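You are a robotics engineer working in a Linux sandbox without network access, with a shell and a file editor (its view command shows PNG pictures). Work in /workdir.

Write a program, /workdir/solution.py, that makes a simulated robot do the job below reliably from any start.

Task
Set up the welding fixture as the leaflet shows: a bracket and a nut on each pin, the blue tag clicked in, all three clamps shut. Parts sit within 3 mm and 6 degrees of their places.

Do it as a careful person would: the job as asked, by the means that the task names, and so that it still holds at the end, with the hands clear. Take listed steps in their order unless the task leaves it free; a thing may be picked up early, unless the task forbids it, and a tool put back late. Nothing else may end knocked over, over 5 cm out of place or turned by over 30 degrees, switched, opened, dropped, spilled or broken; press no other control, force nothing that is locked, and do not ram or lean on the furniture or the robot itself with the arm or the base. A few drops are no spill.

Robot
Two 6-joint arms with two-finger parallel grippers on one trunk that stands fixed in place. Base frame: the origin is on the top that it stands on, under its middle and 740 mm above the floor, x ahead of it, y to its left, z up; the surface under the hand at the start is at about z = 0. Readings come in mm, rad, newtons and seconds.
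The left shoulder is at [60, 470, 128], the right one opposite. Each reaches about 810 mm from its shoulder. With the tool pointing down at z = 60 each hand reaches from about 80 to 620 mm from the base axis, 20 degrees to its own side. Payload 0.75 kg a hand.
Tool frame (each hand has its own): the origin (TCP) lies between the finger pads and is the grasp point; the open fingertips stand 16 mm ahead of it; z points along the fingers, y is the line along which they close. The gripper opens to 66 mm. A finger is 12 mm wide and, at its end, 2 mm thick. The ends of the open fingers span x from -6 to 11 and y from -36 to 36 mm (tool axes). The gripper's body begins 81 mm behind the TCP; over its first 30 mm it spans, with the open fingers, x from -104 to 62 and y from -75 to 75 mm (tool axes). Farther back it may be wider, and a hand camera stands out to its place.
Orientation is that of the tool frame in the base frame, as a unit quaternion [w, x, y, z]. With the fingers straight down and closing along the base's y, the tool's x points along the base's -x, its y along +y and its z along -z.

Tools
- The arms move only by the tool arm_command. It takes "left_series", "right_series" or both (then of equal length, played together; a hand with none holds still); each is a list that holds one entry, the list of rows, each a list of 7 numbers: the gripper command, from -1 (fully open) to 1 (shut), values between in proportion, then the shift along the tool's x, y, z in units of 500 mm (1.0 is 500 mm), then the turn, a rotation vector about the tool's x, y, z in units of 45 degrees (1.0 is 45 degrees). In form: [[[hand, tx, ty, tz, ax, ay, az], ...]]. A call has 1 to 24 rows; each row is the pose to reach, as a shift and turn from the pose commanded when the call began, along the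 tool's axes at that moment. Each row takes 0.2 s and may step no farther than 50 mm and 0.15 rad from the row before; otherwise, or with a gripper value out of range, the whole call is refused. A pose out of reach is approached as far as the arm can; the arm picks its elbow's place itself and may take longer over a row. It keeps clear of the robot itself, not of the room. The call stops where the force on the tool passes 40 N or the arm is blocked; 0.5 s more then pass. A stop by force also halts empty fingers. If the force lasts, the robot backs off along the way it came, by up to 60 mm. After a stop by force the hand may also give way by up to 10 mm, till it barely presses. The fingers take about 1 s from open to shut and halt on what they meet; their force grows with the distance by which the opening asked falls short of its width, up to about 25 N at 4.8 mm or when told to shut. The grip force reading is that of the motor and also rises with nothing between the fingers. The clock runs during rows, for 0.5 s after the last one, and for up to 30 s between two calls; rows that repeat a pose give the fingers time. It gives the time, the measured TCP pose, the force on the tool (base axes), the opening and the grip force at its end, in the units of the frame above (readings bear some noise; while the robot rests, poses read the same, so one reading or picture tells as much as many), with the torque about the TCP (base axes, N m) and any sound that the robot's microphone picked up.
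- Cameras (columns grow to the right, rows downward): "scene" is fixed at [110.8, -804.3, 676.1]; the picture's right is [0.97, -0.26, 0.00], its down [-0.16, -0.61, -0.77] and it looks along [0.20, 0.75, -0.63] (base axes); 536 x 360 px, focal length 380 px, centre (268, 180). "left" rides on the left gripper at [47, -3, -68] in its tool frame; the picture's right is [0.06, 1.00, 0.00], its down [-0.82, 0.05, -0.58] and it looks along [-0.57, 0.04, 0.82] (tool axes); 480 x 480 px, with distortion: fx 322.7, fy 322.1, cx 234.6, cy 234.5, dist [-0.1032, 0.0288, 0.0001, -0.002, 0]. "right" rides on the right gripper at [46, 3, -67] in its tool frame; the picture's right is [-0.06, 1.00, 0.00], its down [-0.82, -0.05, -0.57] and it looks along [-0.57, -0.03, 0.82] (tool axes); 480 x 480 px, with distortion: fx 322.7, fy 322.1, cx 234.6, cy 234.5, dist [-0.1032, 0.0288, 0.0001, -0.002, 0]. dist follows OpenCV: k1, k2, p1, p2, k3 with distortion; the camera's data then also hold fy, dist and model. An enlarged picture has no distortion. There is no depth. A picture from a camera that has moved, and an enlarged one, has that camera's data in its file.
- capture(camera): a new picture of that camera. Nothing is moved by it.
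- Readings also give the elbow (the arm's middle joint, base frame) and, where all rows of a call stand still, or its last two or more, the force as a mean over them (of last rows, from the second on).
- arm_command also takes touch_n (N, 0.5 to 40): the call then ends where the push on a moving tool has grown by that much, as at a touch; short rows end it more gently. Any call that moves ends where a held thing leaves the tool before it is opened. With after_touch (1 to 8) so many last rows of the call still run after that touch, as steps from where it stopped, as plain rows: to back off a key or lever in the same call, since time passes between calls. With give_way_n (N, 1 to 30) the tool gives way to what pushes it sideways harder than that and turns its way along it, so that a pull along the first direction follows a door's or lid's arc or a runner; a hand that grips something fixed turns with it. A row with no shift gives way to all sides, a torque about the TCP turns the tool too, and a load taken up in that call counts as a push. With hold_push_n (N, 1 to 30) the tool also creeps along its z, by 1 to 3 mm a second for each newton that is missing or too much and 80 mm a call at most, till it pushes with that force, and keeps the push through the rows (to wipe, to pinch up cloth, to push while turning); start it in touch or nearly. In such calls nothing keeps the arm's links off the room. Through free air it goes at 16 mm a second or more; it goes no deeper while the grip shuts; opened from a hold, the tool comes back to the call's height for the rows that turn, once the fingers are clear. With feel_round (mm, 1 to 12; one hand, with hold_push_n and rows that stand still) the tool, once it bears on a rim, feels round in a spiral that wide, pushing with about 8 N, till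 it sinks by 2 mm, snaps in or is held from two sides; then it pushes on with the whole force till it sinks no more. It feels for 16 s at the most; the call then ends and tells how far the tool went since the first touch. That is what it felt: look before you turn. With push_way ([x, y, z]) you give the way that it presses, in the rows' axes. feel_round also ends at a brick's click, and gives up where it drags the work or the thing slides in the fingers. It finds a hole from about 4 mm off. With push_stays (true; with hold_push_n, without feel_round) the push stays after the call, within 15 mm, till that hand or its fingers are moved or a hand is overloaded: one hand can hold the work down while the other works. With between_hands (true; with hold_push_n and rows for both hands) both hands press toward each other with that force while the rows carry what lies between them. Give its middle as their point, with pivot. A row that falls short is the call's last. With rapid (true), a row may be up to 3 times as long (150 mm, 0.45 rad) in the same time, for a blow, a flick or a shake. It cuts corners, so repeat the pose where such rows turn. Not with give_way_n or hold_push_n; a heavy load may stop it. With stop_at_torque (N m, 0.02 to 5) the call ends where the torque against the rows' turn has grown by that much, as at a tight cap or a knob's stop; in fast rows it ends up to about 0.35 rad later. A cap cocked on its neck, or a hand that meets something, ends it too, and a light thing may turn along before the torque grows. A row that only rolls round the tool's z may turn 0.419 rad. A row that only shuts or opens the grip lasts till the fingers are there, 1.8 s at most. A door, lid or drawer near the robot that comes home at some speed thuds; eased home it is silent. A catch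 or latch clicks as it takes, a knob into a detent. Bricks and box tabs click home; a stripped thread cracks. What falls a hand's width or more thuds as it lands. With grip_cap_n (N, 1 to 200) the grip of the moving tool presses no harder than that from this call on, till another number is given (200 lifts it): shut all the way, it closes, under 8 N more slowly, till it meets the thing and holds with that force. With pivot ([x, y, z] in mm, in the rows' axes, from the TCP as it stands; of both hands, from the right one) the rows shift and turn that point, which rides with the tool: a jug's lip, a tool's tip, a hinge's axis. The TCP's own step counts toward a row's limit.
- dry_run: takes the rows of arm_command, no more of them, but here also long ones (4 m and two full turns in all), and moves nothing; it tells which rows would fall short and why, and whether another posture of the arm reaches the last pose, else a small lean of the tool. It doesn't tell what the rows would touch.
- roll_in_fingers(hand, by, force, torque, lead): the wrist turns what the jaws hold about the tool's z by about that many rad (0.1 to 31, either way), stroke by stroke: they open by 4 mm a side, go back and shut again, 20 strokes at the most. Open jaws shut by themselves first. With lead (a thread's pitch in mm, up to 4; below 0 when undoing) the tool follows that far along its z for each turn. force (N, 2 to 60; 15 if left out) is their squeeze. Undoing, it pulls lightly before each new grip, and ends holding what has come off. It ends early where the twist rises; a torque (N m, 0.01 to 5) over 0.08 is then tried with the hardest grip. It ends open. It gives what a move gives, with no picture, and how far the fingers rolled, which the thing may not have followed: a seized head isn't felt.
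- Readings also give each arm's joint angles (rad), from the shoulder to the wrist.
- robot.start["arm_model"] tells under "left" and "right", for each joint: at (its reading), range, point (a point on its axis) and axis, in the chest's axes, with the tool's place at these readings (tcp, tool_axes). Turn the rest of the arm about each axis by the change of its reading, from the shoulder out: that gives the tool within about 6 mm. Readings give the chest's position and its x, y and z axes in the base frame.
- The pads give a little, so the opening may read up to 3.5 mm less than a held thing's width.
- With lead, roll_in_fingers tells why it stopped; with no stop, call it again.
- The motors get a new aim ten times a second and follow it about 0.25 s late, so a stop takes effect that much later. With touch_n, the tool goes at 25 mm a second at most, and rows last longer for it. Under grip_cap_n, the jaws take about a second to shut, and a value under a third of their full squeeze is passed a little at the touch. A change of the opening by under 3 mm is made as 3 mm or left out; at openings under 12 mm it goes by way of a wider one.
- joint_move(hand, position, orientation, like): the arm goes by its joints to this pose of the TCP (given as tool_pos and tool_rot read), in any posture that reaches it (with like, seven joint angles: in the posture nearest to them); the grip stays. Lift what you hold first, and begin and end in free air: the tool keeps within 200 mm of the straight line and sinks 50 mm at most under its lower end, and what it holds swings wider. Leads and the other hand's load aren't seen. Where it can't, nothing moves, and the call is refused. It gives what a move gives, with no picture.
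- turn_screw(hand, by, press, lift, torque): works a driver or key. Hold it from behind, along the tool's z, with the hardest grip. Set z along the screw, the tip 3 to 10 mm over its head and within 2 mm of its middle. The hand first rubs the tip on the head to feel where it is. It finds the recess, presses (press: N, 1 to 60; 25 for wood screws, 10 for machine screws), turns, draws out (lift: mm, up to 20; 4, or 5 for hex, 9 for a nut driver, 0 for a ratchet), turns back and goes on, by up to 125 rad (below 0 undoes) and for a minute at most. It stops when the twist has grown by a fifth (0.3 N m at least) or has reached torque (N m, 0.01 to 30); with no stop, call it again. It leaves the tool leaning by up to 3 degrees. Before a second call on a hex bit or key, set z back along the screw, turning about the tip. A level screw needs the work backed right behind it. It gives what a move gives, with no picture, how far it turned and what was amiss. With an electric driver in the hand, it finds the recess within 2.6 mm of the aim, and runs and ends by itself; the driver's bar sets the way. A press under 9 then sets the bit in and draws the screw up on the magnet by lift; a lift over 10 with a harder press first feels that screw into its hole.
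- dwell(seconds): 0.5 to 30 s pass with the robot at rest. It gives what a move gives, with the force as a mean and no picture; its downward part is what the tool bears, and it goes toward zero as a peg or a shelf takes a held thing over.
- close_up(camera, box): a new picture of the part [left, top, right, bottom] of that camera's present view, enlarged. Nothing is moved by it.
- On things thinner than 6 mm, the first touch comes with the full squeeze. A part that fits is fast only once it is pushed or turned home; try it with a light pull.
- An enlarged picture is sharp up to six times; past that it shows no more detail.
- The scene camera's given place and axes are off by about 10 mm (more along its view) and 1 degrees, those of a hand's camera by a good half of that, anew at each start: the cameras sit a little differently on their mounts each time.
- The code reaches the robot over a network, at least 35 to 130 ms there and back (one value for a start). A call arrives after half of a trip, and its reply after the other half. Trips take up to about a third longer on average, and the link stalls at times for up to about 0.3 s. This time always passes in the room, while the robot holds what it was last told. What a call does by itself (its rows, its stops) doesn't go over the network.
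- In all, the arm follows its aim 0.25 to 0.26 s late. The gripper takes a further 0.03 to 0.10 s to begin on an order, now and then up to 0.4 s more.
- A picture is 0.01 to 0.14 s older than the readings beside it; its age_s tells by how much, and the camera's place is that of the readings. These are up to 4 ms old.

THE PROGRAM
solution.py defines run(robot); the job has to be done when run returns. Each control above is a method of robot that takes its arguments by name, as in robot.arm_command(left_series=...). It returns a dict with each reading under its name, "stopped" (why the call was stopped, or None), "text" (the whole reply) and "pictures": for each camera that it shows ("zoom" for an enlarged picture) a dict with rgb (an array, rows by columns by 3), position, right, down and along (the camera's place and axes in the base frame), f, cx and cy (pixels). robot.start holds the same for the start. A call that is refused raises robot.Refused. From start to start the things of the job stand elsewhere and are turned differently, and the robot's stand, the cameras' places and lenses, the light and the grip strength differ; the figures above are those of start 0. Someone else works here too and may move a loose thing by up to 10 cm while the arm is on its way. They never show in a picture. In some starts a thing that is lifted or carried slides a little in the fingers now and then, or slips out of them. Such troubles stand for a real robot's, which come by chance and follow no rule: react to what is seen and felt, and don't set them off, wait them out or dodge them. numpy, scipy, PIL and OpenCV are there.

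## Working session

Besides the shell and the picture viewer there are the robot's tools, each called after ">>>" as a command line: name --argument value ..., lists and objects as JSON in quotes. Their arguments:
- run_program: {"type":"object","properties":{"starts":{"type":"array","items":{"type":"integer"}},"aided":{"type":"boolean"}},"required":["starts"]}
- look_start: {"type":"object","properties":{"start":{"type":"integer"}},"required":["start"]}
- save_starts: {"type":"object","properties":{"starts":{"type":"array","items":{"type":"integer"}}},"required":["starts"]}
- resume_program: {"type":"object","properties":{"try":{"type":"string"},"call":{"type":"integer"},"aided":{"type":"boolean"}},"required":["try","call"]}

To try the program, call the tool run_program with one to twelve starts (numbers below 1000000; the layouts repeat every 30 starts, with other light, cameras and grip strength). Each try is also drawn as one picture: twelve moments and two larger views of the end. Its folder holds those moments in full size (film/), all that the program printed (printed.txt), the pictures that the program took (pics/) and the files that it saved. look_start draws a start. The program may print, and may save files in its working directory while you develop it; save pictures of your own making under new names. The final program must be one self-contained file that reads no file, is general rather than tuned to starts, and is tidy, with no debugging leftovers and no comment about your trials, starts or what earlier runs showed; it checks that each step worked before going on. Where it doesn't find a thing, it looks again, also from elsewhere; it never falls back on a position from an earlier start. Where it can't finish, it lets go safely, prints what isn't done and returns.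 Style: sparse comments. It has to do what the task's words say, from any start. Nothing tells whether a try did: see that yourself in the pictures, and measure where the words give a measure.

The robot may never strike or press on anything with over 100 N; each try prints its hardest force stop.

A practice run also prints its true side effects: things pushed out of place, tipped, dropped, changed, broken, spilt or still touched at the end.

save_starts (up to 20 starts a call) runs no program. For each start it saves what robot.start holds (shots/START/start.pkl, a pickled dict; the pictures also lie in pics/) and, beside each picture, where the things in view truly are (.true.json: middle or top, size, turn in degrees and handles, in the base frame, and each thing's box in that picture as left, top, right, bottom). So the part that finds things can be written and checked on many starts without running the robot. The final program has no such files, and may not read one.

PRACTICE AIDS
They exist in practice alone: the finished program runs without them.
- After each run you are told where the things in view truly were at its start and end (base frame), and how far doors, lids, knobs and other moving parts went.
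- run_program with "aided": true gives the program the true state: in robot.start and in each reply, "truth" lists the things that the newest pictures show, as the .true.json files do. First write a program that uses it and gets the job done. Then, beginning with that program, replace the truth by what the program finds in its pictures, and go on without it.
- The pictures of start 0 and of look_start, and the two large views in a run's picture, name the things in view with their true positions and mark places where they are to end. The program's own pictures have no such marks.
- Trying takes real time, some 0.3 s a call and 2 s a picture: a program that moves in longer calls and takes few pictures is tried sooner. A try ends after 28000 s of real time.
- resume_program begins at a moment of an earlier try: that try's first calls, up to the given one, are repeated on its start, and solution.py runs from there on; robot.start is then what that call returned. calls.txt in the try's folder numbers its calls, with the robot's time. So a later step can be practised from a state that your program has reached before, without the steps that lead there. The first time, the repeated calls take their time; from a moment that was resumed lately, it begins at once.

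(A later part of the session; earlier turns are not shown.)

```bash
cd /workdir; cat src/d_arm.py src/g_plan.py
```

```text
# ---------------------------------------------------------------- one arm

WIDEST = 66.0
# The soft joints trail their command: by sag and friction per N m of load, and by friction without load.
SAG = np.array([0, 3.0, 1.9, 0, 0, 0]) / 1000
LOAD_FRICTION = np.array([0, 2.0, 1.1, 0, 0, 0]) / 1000
FRICTION = np.array([2.0, 2.5, 2.5, 2.5, 3.5, 3.0]) / 1000
# Calibration: joint offsets, the camera's seat on its mount, the shoulder's place and tilt.
CALIBRATION_SPREAD = np.array([0.1, 0.02, 0.02, 0.04, 0.04, 0.04, 6, 6, 6, 0.01, 0.01, 0.01, 30, 30, 3, 0.012, 0.012])


class Arm:
    """Joint values are the motors' readings; poses are true ones, through the calibration."""

    def __init__(self, robot, side):
        self.robot, self.side = robot, side
        self.sign = 1 if side == "left" else -1
        self.joint_signs = np.array([-1, 1, 1, -1, 1, -1]) if side == "left" else np.ones(6)
        self.shoulder = shift(60, 470 * self.sign, 128)
        self.heard = []
        self.note(robot.start)
        self.lens = robot.start["pictures"][side]
        self.given_mount = inv(self.shoulder @ forward(self.q)) @ camera_pose(self.lens)
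        self.base_frame, self.sightings = np.eye(4), []
        self.set_calibration(0 * CALIBRATION_SPREAD)
        self.opening, self.aim = WIDEST, self.q
        self.lean, self.bias = np.zeros(6), np.zeros(6)
        self.command = self.shoulder @ forward(self.q)
        self.load, self.berth = None, None
        self.synced = False

    def note(self, reply):
        self.reply, self.width = reply, reply[self.side + "_gripper_width"]
        self.force = np.array(reply.get(self.side + "_mean force", reply[self.side + "_wrist_force"]))
        self.heard += [line for line in reply["text"].splitlines() if line.startswith("heard")]
        q = np.delete(reply[self.side + "_joint angles"], 2) * self.joint_signs
        pose = forward(q)
        pose[:3, 3] = reply[self.side + "_tool_pos"] - self.shoulder[:3, 3]
        finer = inverse(pose)
        self.q = finer if finer is not None and abs(finer - q).max() < 0.01 else q

    def set_calibration(self, values):
        self.calibration, self.offsets = values, values[:6]
        self.mount = from_vector(values[6:12]) @ self.given_mount
        self.root = shift(*values[12:15]) @ self.base_frame @ self.shoulder @ rx(values[15]) @ ry(values[16])

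    def calibrate(self):
        """Fits the calibration to all sightings of the plate; returns how many agree with it."""
        def misses(values):
            self.set_calibration(values)
            return np.array([weight @ to_vector(camera @ inv(self.tool_at(q) @ self.mount))
                             for q, camera, weight in self.sightings])

        values = self.calibration
        for turn in range(8):
            miss = misses(values)
            slopes = np.stack([(misses(values + step) - miss) / 1e-4 for step in np.eye(len(values)) * 1e-4], -1)
            squares = (miss ** 2).sum(1)
            weights = 1 / (1 + squares / max(15, 2 * np.median(squares))) ** 2 if turn > 2 else np.ones(len(miss))
            normal = np.einsum("nij,n,nik->jk", slopes, weights, slopes) + np.diag(CALIBRATION_SPREAD ** -2)
            values = values - np.linalg.solve(
                normal, np.einsum("nij,n,ni->j", slopes, weights, miss) + values / CALIBRATION_SPREAD ** 2)
        return int(((misses(values) ** 2).sum(1) < 30).sum())

    def sight_plate(self, view, fit):
        scatter = np.linalg.inv(fit.information + 1e-6 * np.eye(6)) * 0.3 + np.diag([0.25] * 3 + [0.001] * 3) ** 2
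        self.sightings.append((view.q, inv(fit.pose) @ view.camera, np.linalg.cholesky(np.linalg.inv(scatter)).T))

    def tool_at(self, q):
        return self.root @ forward(q + self.offsets)

    @property
    def tool(self):
        return self.tool_at(self.q)

    def solve(self, pose, slack=0.0):
        q = inverse(inv(self.root) @ pose)
        if q is None:
            return None
        q -= self.offsets
        return q if ((q > LOWEST - slack) & (q < HIGHEST + slack / 3)).all() else None

    def settle(self):
        for _ in range(4):
            before = self.tool
            self.note(self.robot.dwell(seconds=0.5))
            if norm((self.tool - before)[:3, 3]) < 0.6:
                break

    def look(self, points=None, margin=0.0):
        """A picture, enlarged to the points and a margin round them if they are given."""
        self.settle()
        if points is not None:
            local = apply(inv(self.tool @ self.mount), points)
            depth, lens = np.maximum(local[:, 2:], 20), self.lens
            flat = np.clip(np.r_[(local[:, :2] - margin) / depth, (local[:, :2] + margin) / depth], -0.9, 0.9)
            flat *= 1 + lens["dist"][0] * (flat ** 2).sum(1, keepdims=True)
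            size = len(lens["rgb"])
            pixels = np.clip(flat * lens["f"] + (lens["cx"], lens["cy"]), 0, size)
            side = max(size // 5, int(np.ptp(pixels, axis=0).max()))
            if side < 0.8 * size:
                left, top = np.clip((pixels.min(0) + pixels.max(0) - side) / 2, 0, size - side).astype(int).tolist()
                reply = self.robot.close_up(camera=self.side, box=[left, top, left + side, top + side])
                return View(reply["pictures"]["zoom"], self)
        return View(self.robot.capture(camera=self.side)["pictures"][self.side], self)

    def sync(self):
        """Makes the commanded pose known again after a stop; the hand must be in free air."""
        if not self.synced:
            x, y, z, w = Rotation.from_matrix(self.command[:3, :3]).as_quat()
            self.note(self.robot.joint_move(hand=self.side, position=self.command[:3, 3].tolist(),
                                            orientation=[w, x, y, z], like=self.reply[self.side + "_joint angles"]))
            self.synced = True

    def commands(self, path):
        for q in path:
            self.lean = np.clip(self.lean + (q - self.aim) / 0.002, -1, 1)
            self.aim = q
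            load = weight_torques(q)
            yield self.shoulder @ forward(q + self.bias - SAG * load + self.lean * (FRICTION + LOAD_FRICTION * abs(load)))

    def series(self, poses):
        moves = [to_vector(inv(self.command) @ pose) / np.repeat([500, math.pi / 4], 3) for pose in poses]
        return {self.side + "_series": [[[1 - 2 * self.opening / WIDEST, *move.tolist()] for move in moves]]}

    def allows(self, path):
        """Whether the robot's own guard lets the hand go this way close to the arm's foot, with some to spare."""
        poses = [forward(q) for q in [*np.linspace(self.aim, path[0], 5)[1:-1], *path]]
        poses = [self.shoulder @ shift(*-4 * pose[:2, 3] / norm(pose[:2, 3]), -3) @ pose for pose in poses]
        short = re.search(r"fall short: row ([\d, ]+)", self.robot.dry_run(**self.series(poses))["text"])
        return not short or int(short[1].split(",")[-1]) <= 3

    def send(self, poses, **options):
        """Plays commanded poses as rows; returns why the arm stopped, if it did."""
        steps, last = [], self.command
        for pose in poses:
            move = to_vector(inv(last) @ pose)
            count = max(1, math.ceil(max(norm(move[:3]) / 48, norm(move[3:]) / 0.145)))
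            steps += [last @ from_vector(move * (i + 1) / count) for i in range(count)]
            last = pose
        while steps:
            chunk, steps = steps[:24], steps[24:]
            self.note(self.robot.arm_command(**self.series(chunk), **options))
            self.command = chunk[-1]
            stop = self.reply["stopped"] or ("hand out of reach" in self.reply["text"] and "a pose is out of reach")
            if stop:
                self.command, self.aim, self.synced = self.shoulder @ forward(self.q), self.q, False
                return stop
        return None

    def follow(self, path, hold=2, **options):
        return self.send(list(self.commands(list(path) + [path[-1]] * hold)), **options)

    def line(self, goals, step):
        """Joint values along straight lines from the present aim through the goals."""
        path = []
        for start, goal in zip([self.tool_at(self.aim), *goals], goals):
            move = to_vector(inv(start) @ goal)
            count = max(1, math.ceil(max(norm(move[:3]) / step, norm(move[3:]) / 0.06)))
            path += [self.solve(start @ from_vector(move * (i + 1) / count), slack=0.12) for i in range(count)]
        if any(q is None for q in path):
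            raise Failed("a pose is out of reach")
        return path

    def slide(self, *goals, step=8.0, hold=2, **options):
        stop = self.follow(self.line(goals, step), hold, **options)
        if stop:
            raise Failed(stop)

    def learn(self, gain=1.0):
        """Takes what the arm falls short of its aim into the next commands."""
        self.bias = np.clip(self.bias + gain * (self.aim - self.q), -0.03, 0.03)

    def land(self, near, goal, tolerance):
        """Comes to the goal from a pose near it, again while it ends too far off; tells whether it got there."""
        for attempt in range(4):
            if attempt:
                self.learn(0.6)
            self.slide(near, *[near] * bool(attempt), goal, step=4, hold=3)
            miss = norm(self.tool[:3, 3] - goal[:3, 3])
            print("  land", self.tool[:3, 3] - goal[:3, 3], self.force)
            if miss < tolerance or miss > 7:
                break
        return miss < 2 * tolerance

    def grip(self, opening):
        self.opening = float(np.clip(opening, 0, WIDEST))
        self.send([self.command] * 2)

    def body(self, q, opening):
        """Points on the hand and the forearm, and the room that each needs."""
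        frames = links(q + self.offsets)
        hand = np.concatenate([BODY_CLOUD] + [cloud + (0, side * opening / 2, 0) for side, cloud in FINGER_CLOUDS.items()])
        forearm = apply(self.root @ frames[1], np.outer(np.linspace(0, FOREARM, 11), (1, 0, 0)))
        return (np.r_[apply(self.tool_at(q), hand), forearm],
                np.r_[np.clip((8 - hand[:, 2]) / 20, 0, 4), np.full(len(forearm), 40)])

    def gaps(self, q, opening, things):
        """Spare room between the arm and the table, its own upper arm, the guarded zone round its foot and each thing."""
        points, needed = self.body(q, opening)
        elbow = apply(self.root @ links(q + self.offsets)[0], ELBOW) - self.root[:3, 3]
        hand = points[:-11] - self.root[:3, 3]
        own = norm(hand - np.clip(hand @ elbow / UPPER_ARM ** 2, 0, 1)[:, None] * elbow).min() - 55
        return np.r_[(points[:, 2] - needed).min(), own, gaps([Thing(ARM_ZONE, shift(*self.root[:2, 3]))] + things, points, needed)]



# ---------------------------------------------------------------- choosing arm and grasp

UP = np.array([0, 0, 1.0])
FAN = [point for radius in (0.25, 0.6, 1.2) for point in ring(radius, 1, sides=8)[:-1]]
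RELAY_COST = 1.2


class Berth:
    """A part's pose, the grasp on it, and the way out from there: up by rise, then on along way, length in all."""

    def __init__(self, arm, pose, grasp, spare, rise, way):
        self.arm, self.pose, self.grasp, self.opening = arm, pose, grasp, min(grasp.width + spare, WIDEST)
        self.rise, self.way, self.length, self.cost = rise, way / norm(way), 0.0, 0.0

    def tool(self, out=0.0, aside=(0, 0)):
        offset = self.way * max(0, out - self.rise) + (*aside, min(out, self.rise))
        return shift(*offset) @ self.pose @ self.grasp.pose

    @property
    def reached(self):
        """Where the held part is, counted from its pose."""
        return (self.arm.tool @ inv(self.grasp.pose) - self.pose)[:3, 3]

    def leave(self):
        ahead = [self.tool(self.rise, self.reached[:2])] if self.reached[2] < self.rise - 1 else []
        self.arm.slide(*ahead, self.tool(self.length), hold=1)
        self.arm.berth = None


class Site:
    """Where a part of some kind is taken or left, or the bare hand works, and the ways to reach in there.

    The fingers open by spare beyond the part; a thorough site tries more turns and more ways out.
    """

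    def __init__(self, things, pose, depth, spare, kind=None, thorough=False):
        self.kind, self.pose, self.spare, self.thorough = kind, pose, spare, thorough
        self.things = [thing for thing in things
                       if norm(apply(thing.pose, thing.shape.centre) - pose[:3, 3]) < thing.shape.radius + 520]
        self.rises = [depth + 7] if depth else [3, 28]
        self.grace = np.maximum(3, 3 - gaps(self.things, apply(pose, kind.cloud))) if kind else None
        step = (kind.period or math.pi / (36 if thorough else 12)) if kind else 2 * math.pi
        flips = kind.flips if kind and pose[2, 2] < 0.9 else [np.eye(4)]
        self.spins = [pose @ flip @ rz(angle) for flip in flips for angle in np.arange(0, 6.28, step)]
        self.reached, self.checked = {}, {}

    def reachable(self, arm, grasp):
        """Cost and pose of each turn of the part that the arm reaches with the grasp."""
        if (arm, grasp) not in self.reached:
            found, lying = [], self.kind and self.pose[2, 2] < 0.9
            for pose in self.spins:
                tool = pose @ grasp.pose
                q = None if lying and abs(tool[2, 1]) > 0.1 else arm.solve(tool)
                if q is not None:
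                    lean = math.acos(min(1, -tool[2, 2]))
                    found.append((2 * lean ** 2 + reach_cost(q) + 0.03 * abs(q[3]) + 0.01 * abs(q[5]) + grasp.cost, pose))
            self.reached[arm, grasp] = sorted(found, key=lambda entry: entry[0])
        return self.reached[arm, grasp]

    def berth(self, arm, grasp):
        if (arm, grasp) not in self.checked:
            best = None
            for cost, pose in self.reachable(arm, grasp):
                back = -(pose @ grasp.pose)[:3, 2]
                ways = [(self.rises[0], UP), *itertools.product(self.rises, (back, back + (-0.5, 0, 0), back * (3, 3, 1)))]
                ways += [(self.rises[0], way) for way in FAN if self.thorough]
                for extra, (rise, way) in enumerate(ways):
                    least = cost + 0.03 * min(extra, 7)
                    if best and least >= best.cost:
                        break
                    berth = Berth(arm, pose, grasp, self.spare, rise, way)
                    berth.cost = least + self.clear(berth)
                    if berth.cost < (best.cost if best else math.inf):
                        best = berth
                    if berth.length < self.rises[0]:
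                        break
            self.checked[arm, grasp] = best
        return self.checked[arm, grasp]

    def clear(self, berth, least=0.5):
        """Follows the way out until the hand is well clear, which sets its length; returns what its tightness costs."""
        arm, rise, path, tightest, guarded = berth.arm, berth.rise, [], ROOMY, ROOMY
        own = [Thing(self.kind.shape, berth.pose)] if self.kind else []
        for out in [*np.linspace(0, rise, 2 + int(rise / 12)), *np.arange(rise + 11, 140, 11)]:
            q = arm.solve(berth.tool(out))
            if q is None:
                break
            _, upper_arm, zone, *rooms = arm.gaps(q, berth.opening, self.things + own)
            if own:
                rooms[-1] = 3 * rooms[-1] + 2
            if own and out > self.rises[0]:
                rooms.extend(gaps(self.things, apply(berth.tool(out) @ inv(berth.grasp.pose), self.kind.cloud)) + self.grace)
            room = min(upper_arm, zone + 8, *rooms)
            if room < least:
                break
            path.append(q)
            berth.length, tightest, guarded = out, min(tightest, room), min(guarded, zone)
            if out >= max(45, rise + 15) and min(room, zone) > 13:
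                if guarded > 16 or arm.allows(path[::-1]):
                    return (1 + 2 * self.thorough) * 0.6 * max(0, 1 - tightest / 6) ** 2 + max(0, 16 - guarded) / 40 + reach_cost(q) / 2
                berth.length = 0
                break
        return math.inf


def best_transfer(arms, choice, sites, limit=math.inf):
    """The cheapest berths, one at each site, with one arm and one grasp of the choice, and their cost."""
    options = [(sum(site.reachable(arm, grasp)[0][0] for site in sites), arm, grasp)
               for arm, grasp in itertools.product(arms, choice) if all(site.reachable(arm, grasp) for site in sites)]
    best = None
    for least, arm, grasp in sorted(options, key=lambda option: option[0]):
        if least < limit and all(site.berth(arm, grasp) for site in sites):
            berths = [site.berth(arm, grasp) for site in sites]
            if sum(berth.cost for berth in berths) < limit:
                limit, best = sum(berth.cost for berth in berths), berths
    return limit, best
```

```bash
cd /workdir; cat src/e_cell.py src/f_search.py
```

```text
# ---------------------------------------------------------------- the work cell

def reach_cost(q):
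    """Grows as the arm nears its full stretch or a joint's end."""
    return (np.clip(1 - np.minimum(q - LOWEST, HIGHEST - q) / 0.3, 0, 1) ** 2).sum()


class Cell:
    """Both arms, what stands around them, and the ways between."""

    def __init__(self, robot):
        self.arms = [Arm(robot, "right"), Arm(robot, "left")]
        self.plate, self.leaflet = Thing(PLATE, np.eye(4)), Thing(LEAFLET, shift(PIVOT_X + 115))
        self.levers = [Thing(LEVER, shift(PIVOT_X, y, PIVOT_Z)) for y in STATIONS]
        self.mast, *self.walls = (Thing(shape, np.eye(4)) for shape in (MAST, *WALLS))
        self.feet = [Thing(ARM_FOOT, np.eye(4)) for _ in self.arms]
        self.fixed, self.loose = [], []
        self.active, self.setbacks = None, 0
        self.chance = np.random.default_rng(0)

    def things(self, *without):
        held = [arm.load.part for arm in self.arms if arm.load]
        return [thing for thing in self.fixed + self.loose if thing not in without and thing not in held]

    def room(self, arm, q, things):
        least = arm.gaps(q, max(arm.opening, arm.width), things).min()
        if arm.load:
            points = apply(arm.tool_at(q) @ arm.load.seat, arm.load.part.kind.cloud)
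            least = min(least, points[:, 2].min(), *gaps(things, points))
        return least

    def sweep(self, arm, corners):
        """Joint values, one for each row, along straight legs in joint space."""
        dense = np.concatenate([np.linspace(a, b, 13)[1:] for a, b in zip(corners, corners[1:])])
        dense = np.r_[[corners[0]], dense]
        poses = [forward(q) for q in dense]
        moves = np.array([to_vector(inv(a) @ b) for a, b in zip(poses, poses[1:])])
        stride = 22 if arm.load else 32
        along = np.r_[0, np.cumsum(np.maximum(norm(moves[:, :3]) / stride, norm(moves[:, 3:]) / 0.125) + 1e-6)]
        steps = np.full(math.ceil(along[-1]) + 2, 1.0)
        steps[[0, -2, -1]] = 0.5, 0.6, 0.3
        at = np.cumsum(steps) / steps.sum() * along[-1]
        return np.array([np.interp(at, along, column) for column in dense.T]).T

    def route(self, arm, goal):
        """A free way to the goal: straight if it can be, else up and over, else by a detour."""
        things, start = self.things() + [Thing(CLUTTER, np.eye(4))], arm.aim
        ends = [(arm.tool_at(q)[:3, 3], self.room(arm, q, things)) for q in (start, goal)]

        def free(corners, wanted):
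            path = self.sweep(arm, corners)
            path = np.r_[path, (path + np.r_[corners[:1], path[:-1]]) / 2]
            for q in self.chance.permutation(path):
                at = arm.tool_at(q)[:3, 3]
                if self.room(arm, q, things) < min([wanted] + [room - 2 + norm(at - end) / 8 for end, room in ends]):
                    return False
            return True

        def raised(q, height):
            pose = arm.tool_at(q)
            pose[2, 3] = max(pose[2, 3], height)
            toward = arm.root[:2, 3] - pose[:2, 3]
            found = (arm.solve(shift(*toward / norm(toward) * back) @ pose) for back in range(0, 200, 20))
            return next((q for q in found if q is not None), q)

        for height in (0, 110, 140, 180, 220, 260):
            corners = [start, raised(start, height), raised(goal, height), goal]
            if free(corners, 18):
                return self.sweep(arm, corners)
        return self.sweep(arm, self.detour(start, goal, free))

    def detour(self, start, goal, free):
        """Grows trees of free joint values from both ends until they meet."""
        trees, weights = [[[start]], [[goal]]], np.array([1, 1, 0.7, 0.5, 0.5, 0.25])
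        for turn in range(1200):
            own, other, wanted = trees[turn % 2], trees[1 - turn % 2], 15 if turn < 400 else 8
            aim = own[self.chance.integers(len(own))][-1] + self.chance.normal(size=6) * self.chance.uniform(0.02, 0.3) / weights
            aim = np.clip(aim, LOWEST, HIGHEST)
            branch = min(own, key=lambda branch: norm((branch[-1] - aim) * weights))
            if free([branch[-1], aim], wanted):
                own.append(branch + [aim])
                nearest = min(other, key=lambda branch: norm((branch[-1] - aim) * weights))
                if free([aim, nearest[-1]], wanted):
                    corners = (own[-1] + nearest[::-1])[::-1 if turn % 2 else 1]
                    for i in range(len(corners) - 2, 0, -1):
                        if free([corners[i - 1], corners[i + 1]], wanted):
                            del corners[i]
                    return corners
        raise Failed("no free way")

    def travel(self, arm, goal):
        if self.active not in (None, arm):
            self.park(self.active)
        self.active = arm
        path = self.route(arm, goal)
        arm.bias *= 0.5
        stop = arm.follow(path)
        if stop:
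            raise Failed(stop)
        arm.sync()

    def park(self, arm):
        self.travel(arm, inverse(shift(210, -20 * arm.sign, 150) @ pointing_down()))
        self.active = None

    def viewpoint(self, arm, point, distance, turn, roll=0.0):
        """Joint values from which the camera has the point a little above the middle of its picture."""
        pose = turn @ rx(roll)
        pose[:3, 3] = point - apply(pose, arm.mount[:3, 3] + distance * np.array([-0.42, 0, 0.91]))
        return arm.solve(pose)

    def look_at(self, arm, point, distance, side=None, without=()):
        """Takes a picture of the point from as steep a free place as the arm reaches, if wanted from one side."""
        things, options = self.things(*without), []
        for yaw, pitch in itertools.product(np.arange(24) * math.pi / 12, (-0.45, -0.3, -0.15, 0, 0.15, 0.3)):
            q = self.viewpoint(arm, point, distance, pointing_down(yaw, pitch))
            if q is not None:
                cost = 4 * (pitch + 0.45) ** 2 + reach_cost(q) + 0.1 * abs(q - arm.aim).max()
                if side is not None:
                    cost = 4 * pitch ** 2 + reach_cost(q) - math.cos(yaw - side)
                options.append((cost, q))
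        for _, q in sorted(options, key=lambda option: option[0]):
            eye = (arm.tool_at(q) @ arm.mount)[:3, 3]
            if (self.room(arm, q, self.things() + [Thing(MAST_ZONE, self.mast.pose)]) >= 15
                    and not any(thing.hides([point], eye)[0] for thing in things)):
                self.travel(arm, q)
                return arm.look()
        return None

    def find_fixture(self):
        """Finds the plate, and by looking at it calibrates both arms."""
        for arm in self.arms[::-1]:
            arm.sync()
            self.park(arm)
        self.fixed = []
        for arm in self.arms:
            arm.base_frame, arm.sightings = np.eye(4), []
            arm.set_calibration(0 * CALIBRATION_SPREAD)
        views, pitch = [], (-0.1, 0.2, 0.05)[self.setbacks % 3]
        for arm in self.arms:
            for x, y, yaw in ((250, 200, 0.5), (240, 130, 1.1)):
                self.travel(arm, arm.solve(shift(x, y * arm.sign, 300) @ pointing_down(-yaw * arm.sign, pitch)))
                views.append(arm.look())
        base = inv(find_plate(views))
        for arm in self.arms:
            arm.base_frame = base
            arm.set_calibration(arm.calibration)
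        self.fixed = [self.plate, self.leaflet, self.mast, *self.walls, *self.feet, *self.levers,
                      *(Thing(CLAMP_FOOT, shift(PIVOT_X, y)) for y in STATIONS)]
        self.place_stand()
        if not all(self.calibrate(arm) for arm in self.arms[::-1]):
            raise Failed("the fixture was not found")

    def place_stand(self):
        """Puts the arms' feet, the mast and the walls where the calibration has the shoulders."""
        for foot, arm in zip(self.feet, self.arms):
            foot.pose = shift(*arm.root[:2, 3])
        right, left = (foot.pose[:2, 3] for foot in self.feet)
        for thing in self.mast, *self.walls:
            thing.pose = shift(*(left + right) / 2) @ rz(math.atan2(*(left - right)[::-1]) - math.pi / 2) @ shift(-60)

    def calibrate(self, arm):
        agreed, seen_from = 0, []
        for _ in range(24):
            options = []
            for _ in range(2000):
                x, y, distance, yaw, pitch, roll = self.chance.uniform(
                    (-30, -100, 170, -math.pi, -0.45, -0.25), (50, 100, 330, math.pi, 0.4, 0.25))
                if agreed < 2:
                    x, y, distance, pitch = 20, y / 3, distance / 4 + 260, pitch / 2
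                q = self.viewpoint(arm, np.array([x, y, TOP]), distance, pointing_down(yaw, pitch), roll)
                if q is not None and arm.tool_at(q)[2, 3] > (200 if agreed < 2 else 120) and reach_cost(q) < 0.5:
                    options.append(q)
                if len(options) == 25:
                    break
            options.sort(key=lambda q: -min([norm((q - p) * (2, 2, 1.5, 1.5, 1.5, 0.6)) for p in seen_from] or [0]))
            q = next((q for q in options if self.room(arm, q, self.things()) >= ROOMY
                      and self.room(arm, q, [Thing(t.shape, shift(z=30) @ t.pose) for t in self.fixed]) >= ROOMY), None)
            if q is None:
                continue
            seen_from.append(q)
            self.travel(arm, q)
            view, others = arm.look(), self.things(self.plate)
            pose = view.scan(PLATE, np.eye(4), others, *((48, 0.12) if agreed < 3 else (16, 0.04)), shift(*PLATE.centre))
            fit = view.fit(PLATE, pose, others, [40] * 3 + [0.2] * 3, reach=8)
            if fit.count > 80 and fit.share > 0.7:
                arm.sight_plate(view, fit)
                agreed = arm.calibrate()
            if agreed >= 11:
                break
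        self.place_stand()
        return agreed >= 7


# ---------------------------------------------------------------- finding the parts

COUNTS = {"tag": 1, "electrode": 3, "pin": 3, "block": 3, "bracket": 3, "nut": 3, "holder": 1}


class Bench(Cell):
    """The cell with the loose parts on its table."""

    def __init__(self, robot):
        super().__init__(robot)
        # What the holder should have, as long as that has not been seen.
        self.slots = [(KINDS[name], shift(x, y, z) @ rz(math.pi / 2))
                      for name, x, z in (("pin", 18, 4), ("nut", -18, HOLDER_TOP)) for y in HOLDER_ROW]
        self.last_seen = None

    def parts(self, name):
        return [thing for thing in self.loose if thing.kind.name == name]

    def missing(self):
        known = [thing.kind for thing in self.loose] + [kind for kind, _ in self.slots]
        return [KINDS[name] for name, count in COUNTS.items() if known.count(KINDS[name]) < count]

    def forget(self, thing):
        self.last_seen = thing.pose[:3, 3] * (1, 1, 0)
        self.slots += [(part.kind, inv(thing.pose) @ part.pose) for part in thing.stock]
        self.loose = [other for other in self.loose if other is not thing and other not in thing.stock]
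        for other in self.loose:
            other.stock = [part for part in other.stock if part is not thing]

    def view_of(self, point, distance, side=None, without=()):
        for arm in sorted(self.arms, key=lambda arm: norm(arm.root[:2, 3] - point[:2]) - 100 * (arm is self.active)):
            view = self.look_at(arm, np.array(point, float), distance, side, without)
            if view:
                return view
        return None

    def survey(self):
        """Looks over the table with each arm and finds the leaflet; returns the views."""
        views = [self.look_at(arm, np.array([230, 140 * arm.sign, 30.0]), 340, without=[self.leaflet])
                 or self.look_at(arm, np.array([150, 200 * arm.sign, 80.0]), 300, without=[self.leaflet])
                 for arm in sorted(self.arms, key=lambda arm: arm is not self.active)]
        views = [view for view in views if view]
        self.leaflet.pose = find_leaflet(views, self.things(self.leaflet))
        return views

    def notice(self, view):
        """Takes in the missing things that the view shows; returns the places of doubtful ones."""
        doubtful = []
        for score, kind, pose in sorted(view.detect(self.missing(), self.things()), key=lambda entry: -entry[0]):
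            thing = Thing(kind.shape, pose, kind)
            fit = view.locate(thing, self.things(), 8) if score > 0.55 else Fit(pose)
            centre = apply(fit.pose, kind.shape.centre)
            if any(other.gap([centre]) < 5 for other in self.things()) or kind not in self.missing():
                continue
            if fit.share > 0.45 and score + fit.share > 1.25:
                thing.pose = fit.pose
                self.loose.append(thing)
            elif score > 0.45 or kind.colour in ("blue", "copper"):
                doubtful.append(centre)
        return doubtful

    def search(self, near=None, views=()):
        """Looks at the least known part of the table, again and again, until nothing is missing."""
        spots = np.array(list(itertools.product(range(-45, 700, 30), range(-720, 631, 30), [1.0])))
        spots = spots[[all(thing.gap([point]) > 0 for thing in self.fixed) for point in apply(self.mast.pose, spots)]]
        grid, likely = apply(self.mast.pose, spots), np.exp(-(norm((spots - (310, -30, 1)) / (340, 560, 1)) ** 4))
        between = norm(grid[:, None] - grid)
        wanted = likely if near is None else 0.02 * likely + np.exp(-(norm(grid - near) / 120) ** 2)
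        doubts, views = np.ones(len(grid)), list(views)
        for turn in range(45 if near is None else 16):
            if not self.missing():
                return
            if not views:
                hand = self.active.tool[:3, 3] if self.active else np.zeros(3)
                gain = (between < 150) @ wanted / (1 + norm(grid - hand) / 700)
                weights = wanted * (between[gain.argmax()] < 150)
                target = weights @ grid / weights.sum() + (0, 0, TOP + 2)
                wanted *= 1 - 0.7 * np.exp(-(norm(grid - target) / 110) ** 2)
                side = self.chance.uniform(-math.pi, math.pi) if turn > 12 else None
                views = [self.view_of(target, 330 if turn % 4 < 3 else 270, side)]
            view = views.pop()
            if view is None:
                continue
            doubtful = self.notice(view)
            self.trace("search", view)
            seen = view.in_sight(grid, self.things()) & (norm(grid - view.eye) < 1.45 * view.eye[2])
            u, v = view.project(np.eye(4), grid[seen]).astype(int).T
            strange = np.uint8((view.colours["any"] | view.colours["blue"]) & view.open_table(self.things()))
            strange = cv2.dilate(cv2.erode(strange, np.ones((7, 7))), np.ones((45, 45)))
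            wanted[seen] *= np.where(strange[v, u], 0.6, 0.02)
            wanted[[any(thing.gap([point]) < 8 for thing in self.loose) for point in grid]] = 0
            for point in doubtful:
                nearest = norm(grid - point).argmin()
                wanted[nearest] += 12 * doubts[nearest] * likely[nearest]
                doubts[between[nearest] < 70] *= 0.1
        raise Failed("not found: " + ", ".join(kind.name for kind in self.missing()))

    def stock(self, holder):
        """Finds which row of the holder has the pins and which the nuts."""
        for side in (None, math.pi / 2, -math.pi / 2, 0):
            view = self.view_of(holder.pose[:3, 3] + (0, 0, 30), 230, side)
            if view is None:
                continue
            holder.pose = view.locate(holder, self.things(holder), 8).pose
            guesses = []
            for turn in (0, math.pi):
                stock = [Thing(kind.shape, holder.pose @ rz(turn) @ slot, kind) for kind, slot in self.slots]
                guesses.append((np.mean([view.locate(part, self.things(), 2).share for part in stock]), stock))
            (worse, _), (better, stock) = sorted(guesses, key=lambda guess: guess[0])
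            print("stock", round(worse, 2), round(better, 2))
            if better > worse + 0.15:
                for part in stock:
                    part.depth = HOLDER_TOP + 6 - part.pose[2, 3]
                holder.stock, self.slots = stock, []
                self.loose += stock
                return
        raise Failed("the pins and nuts were not found")
```

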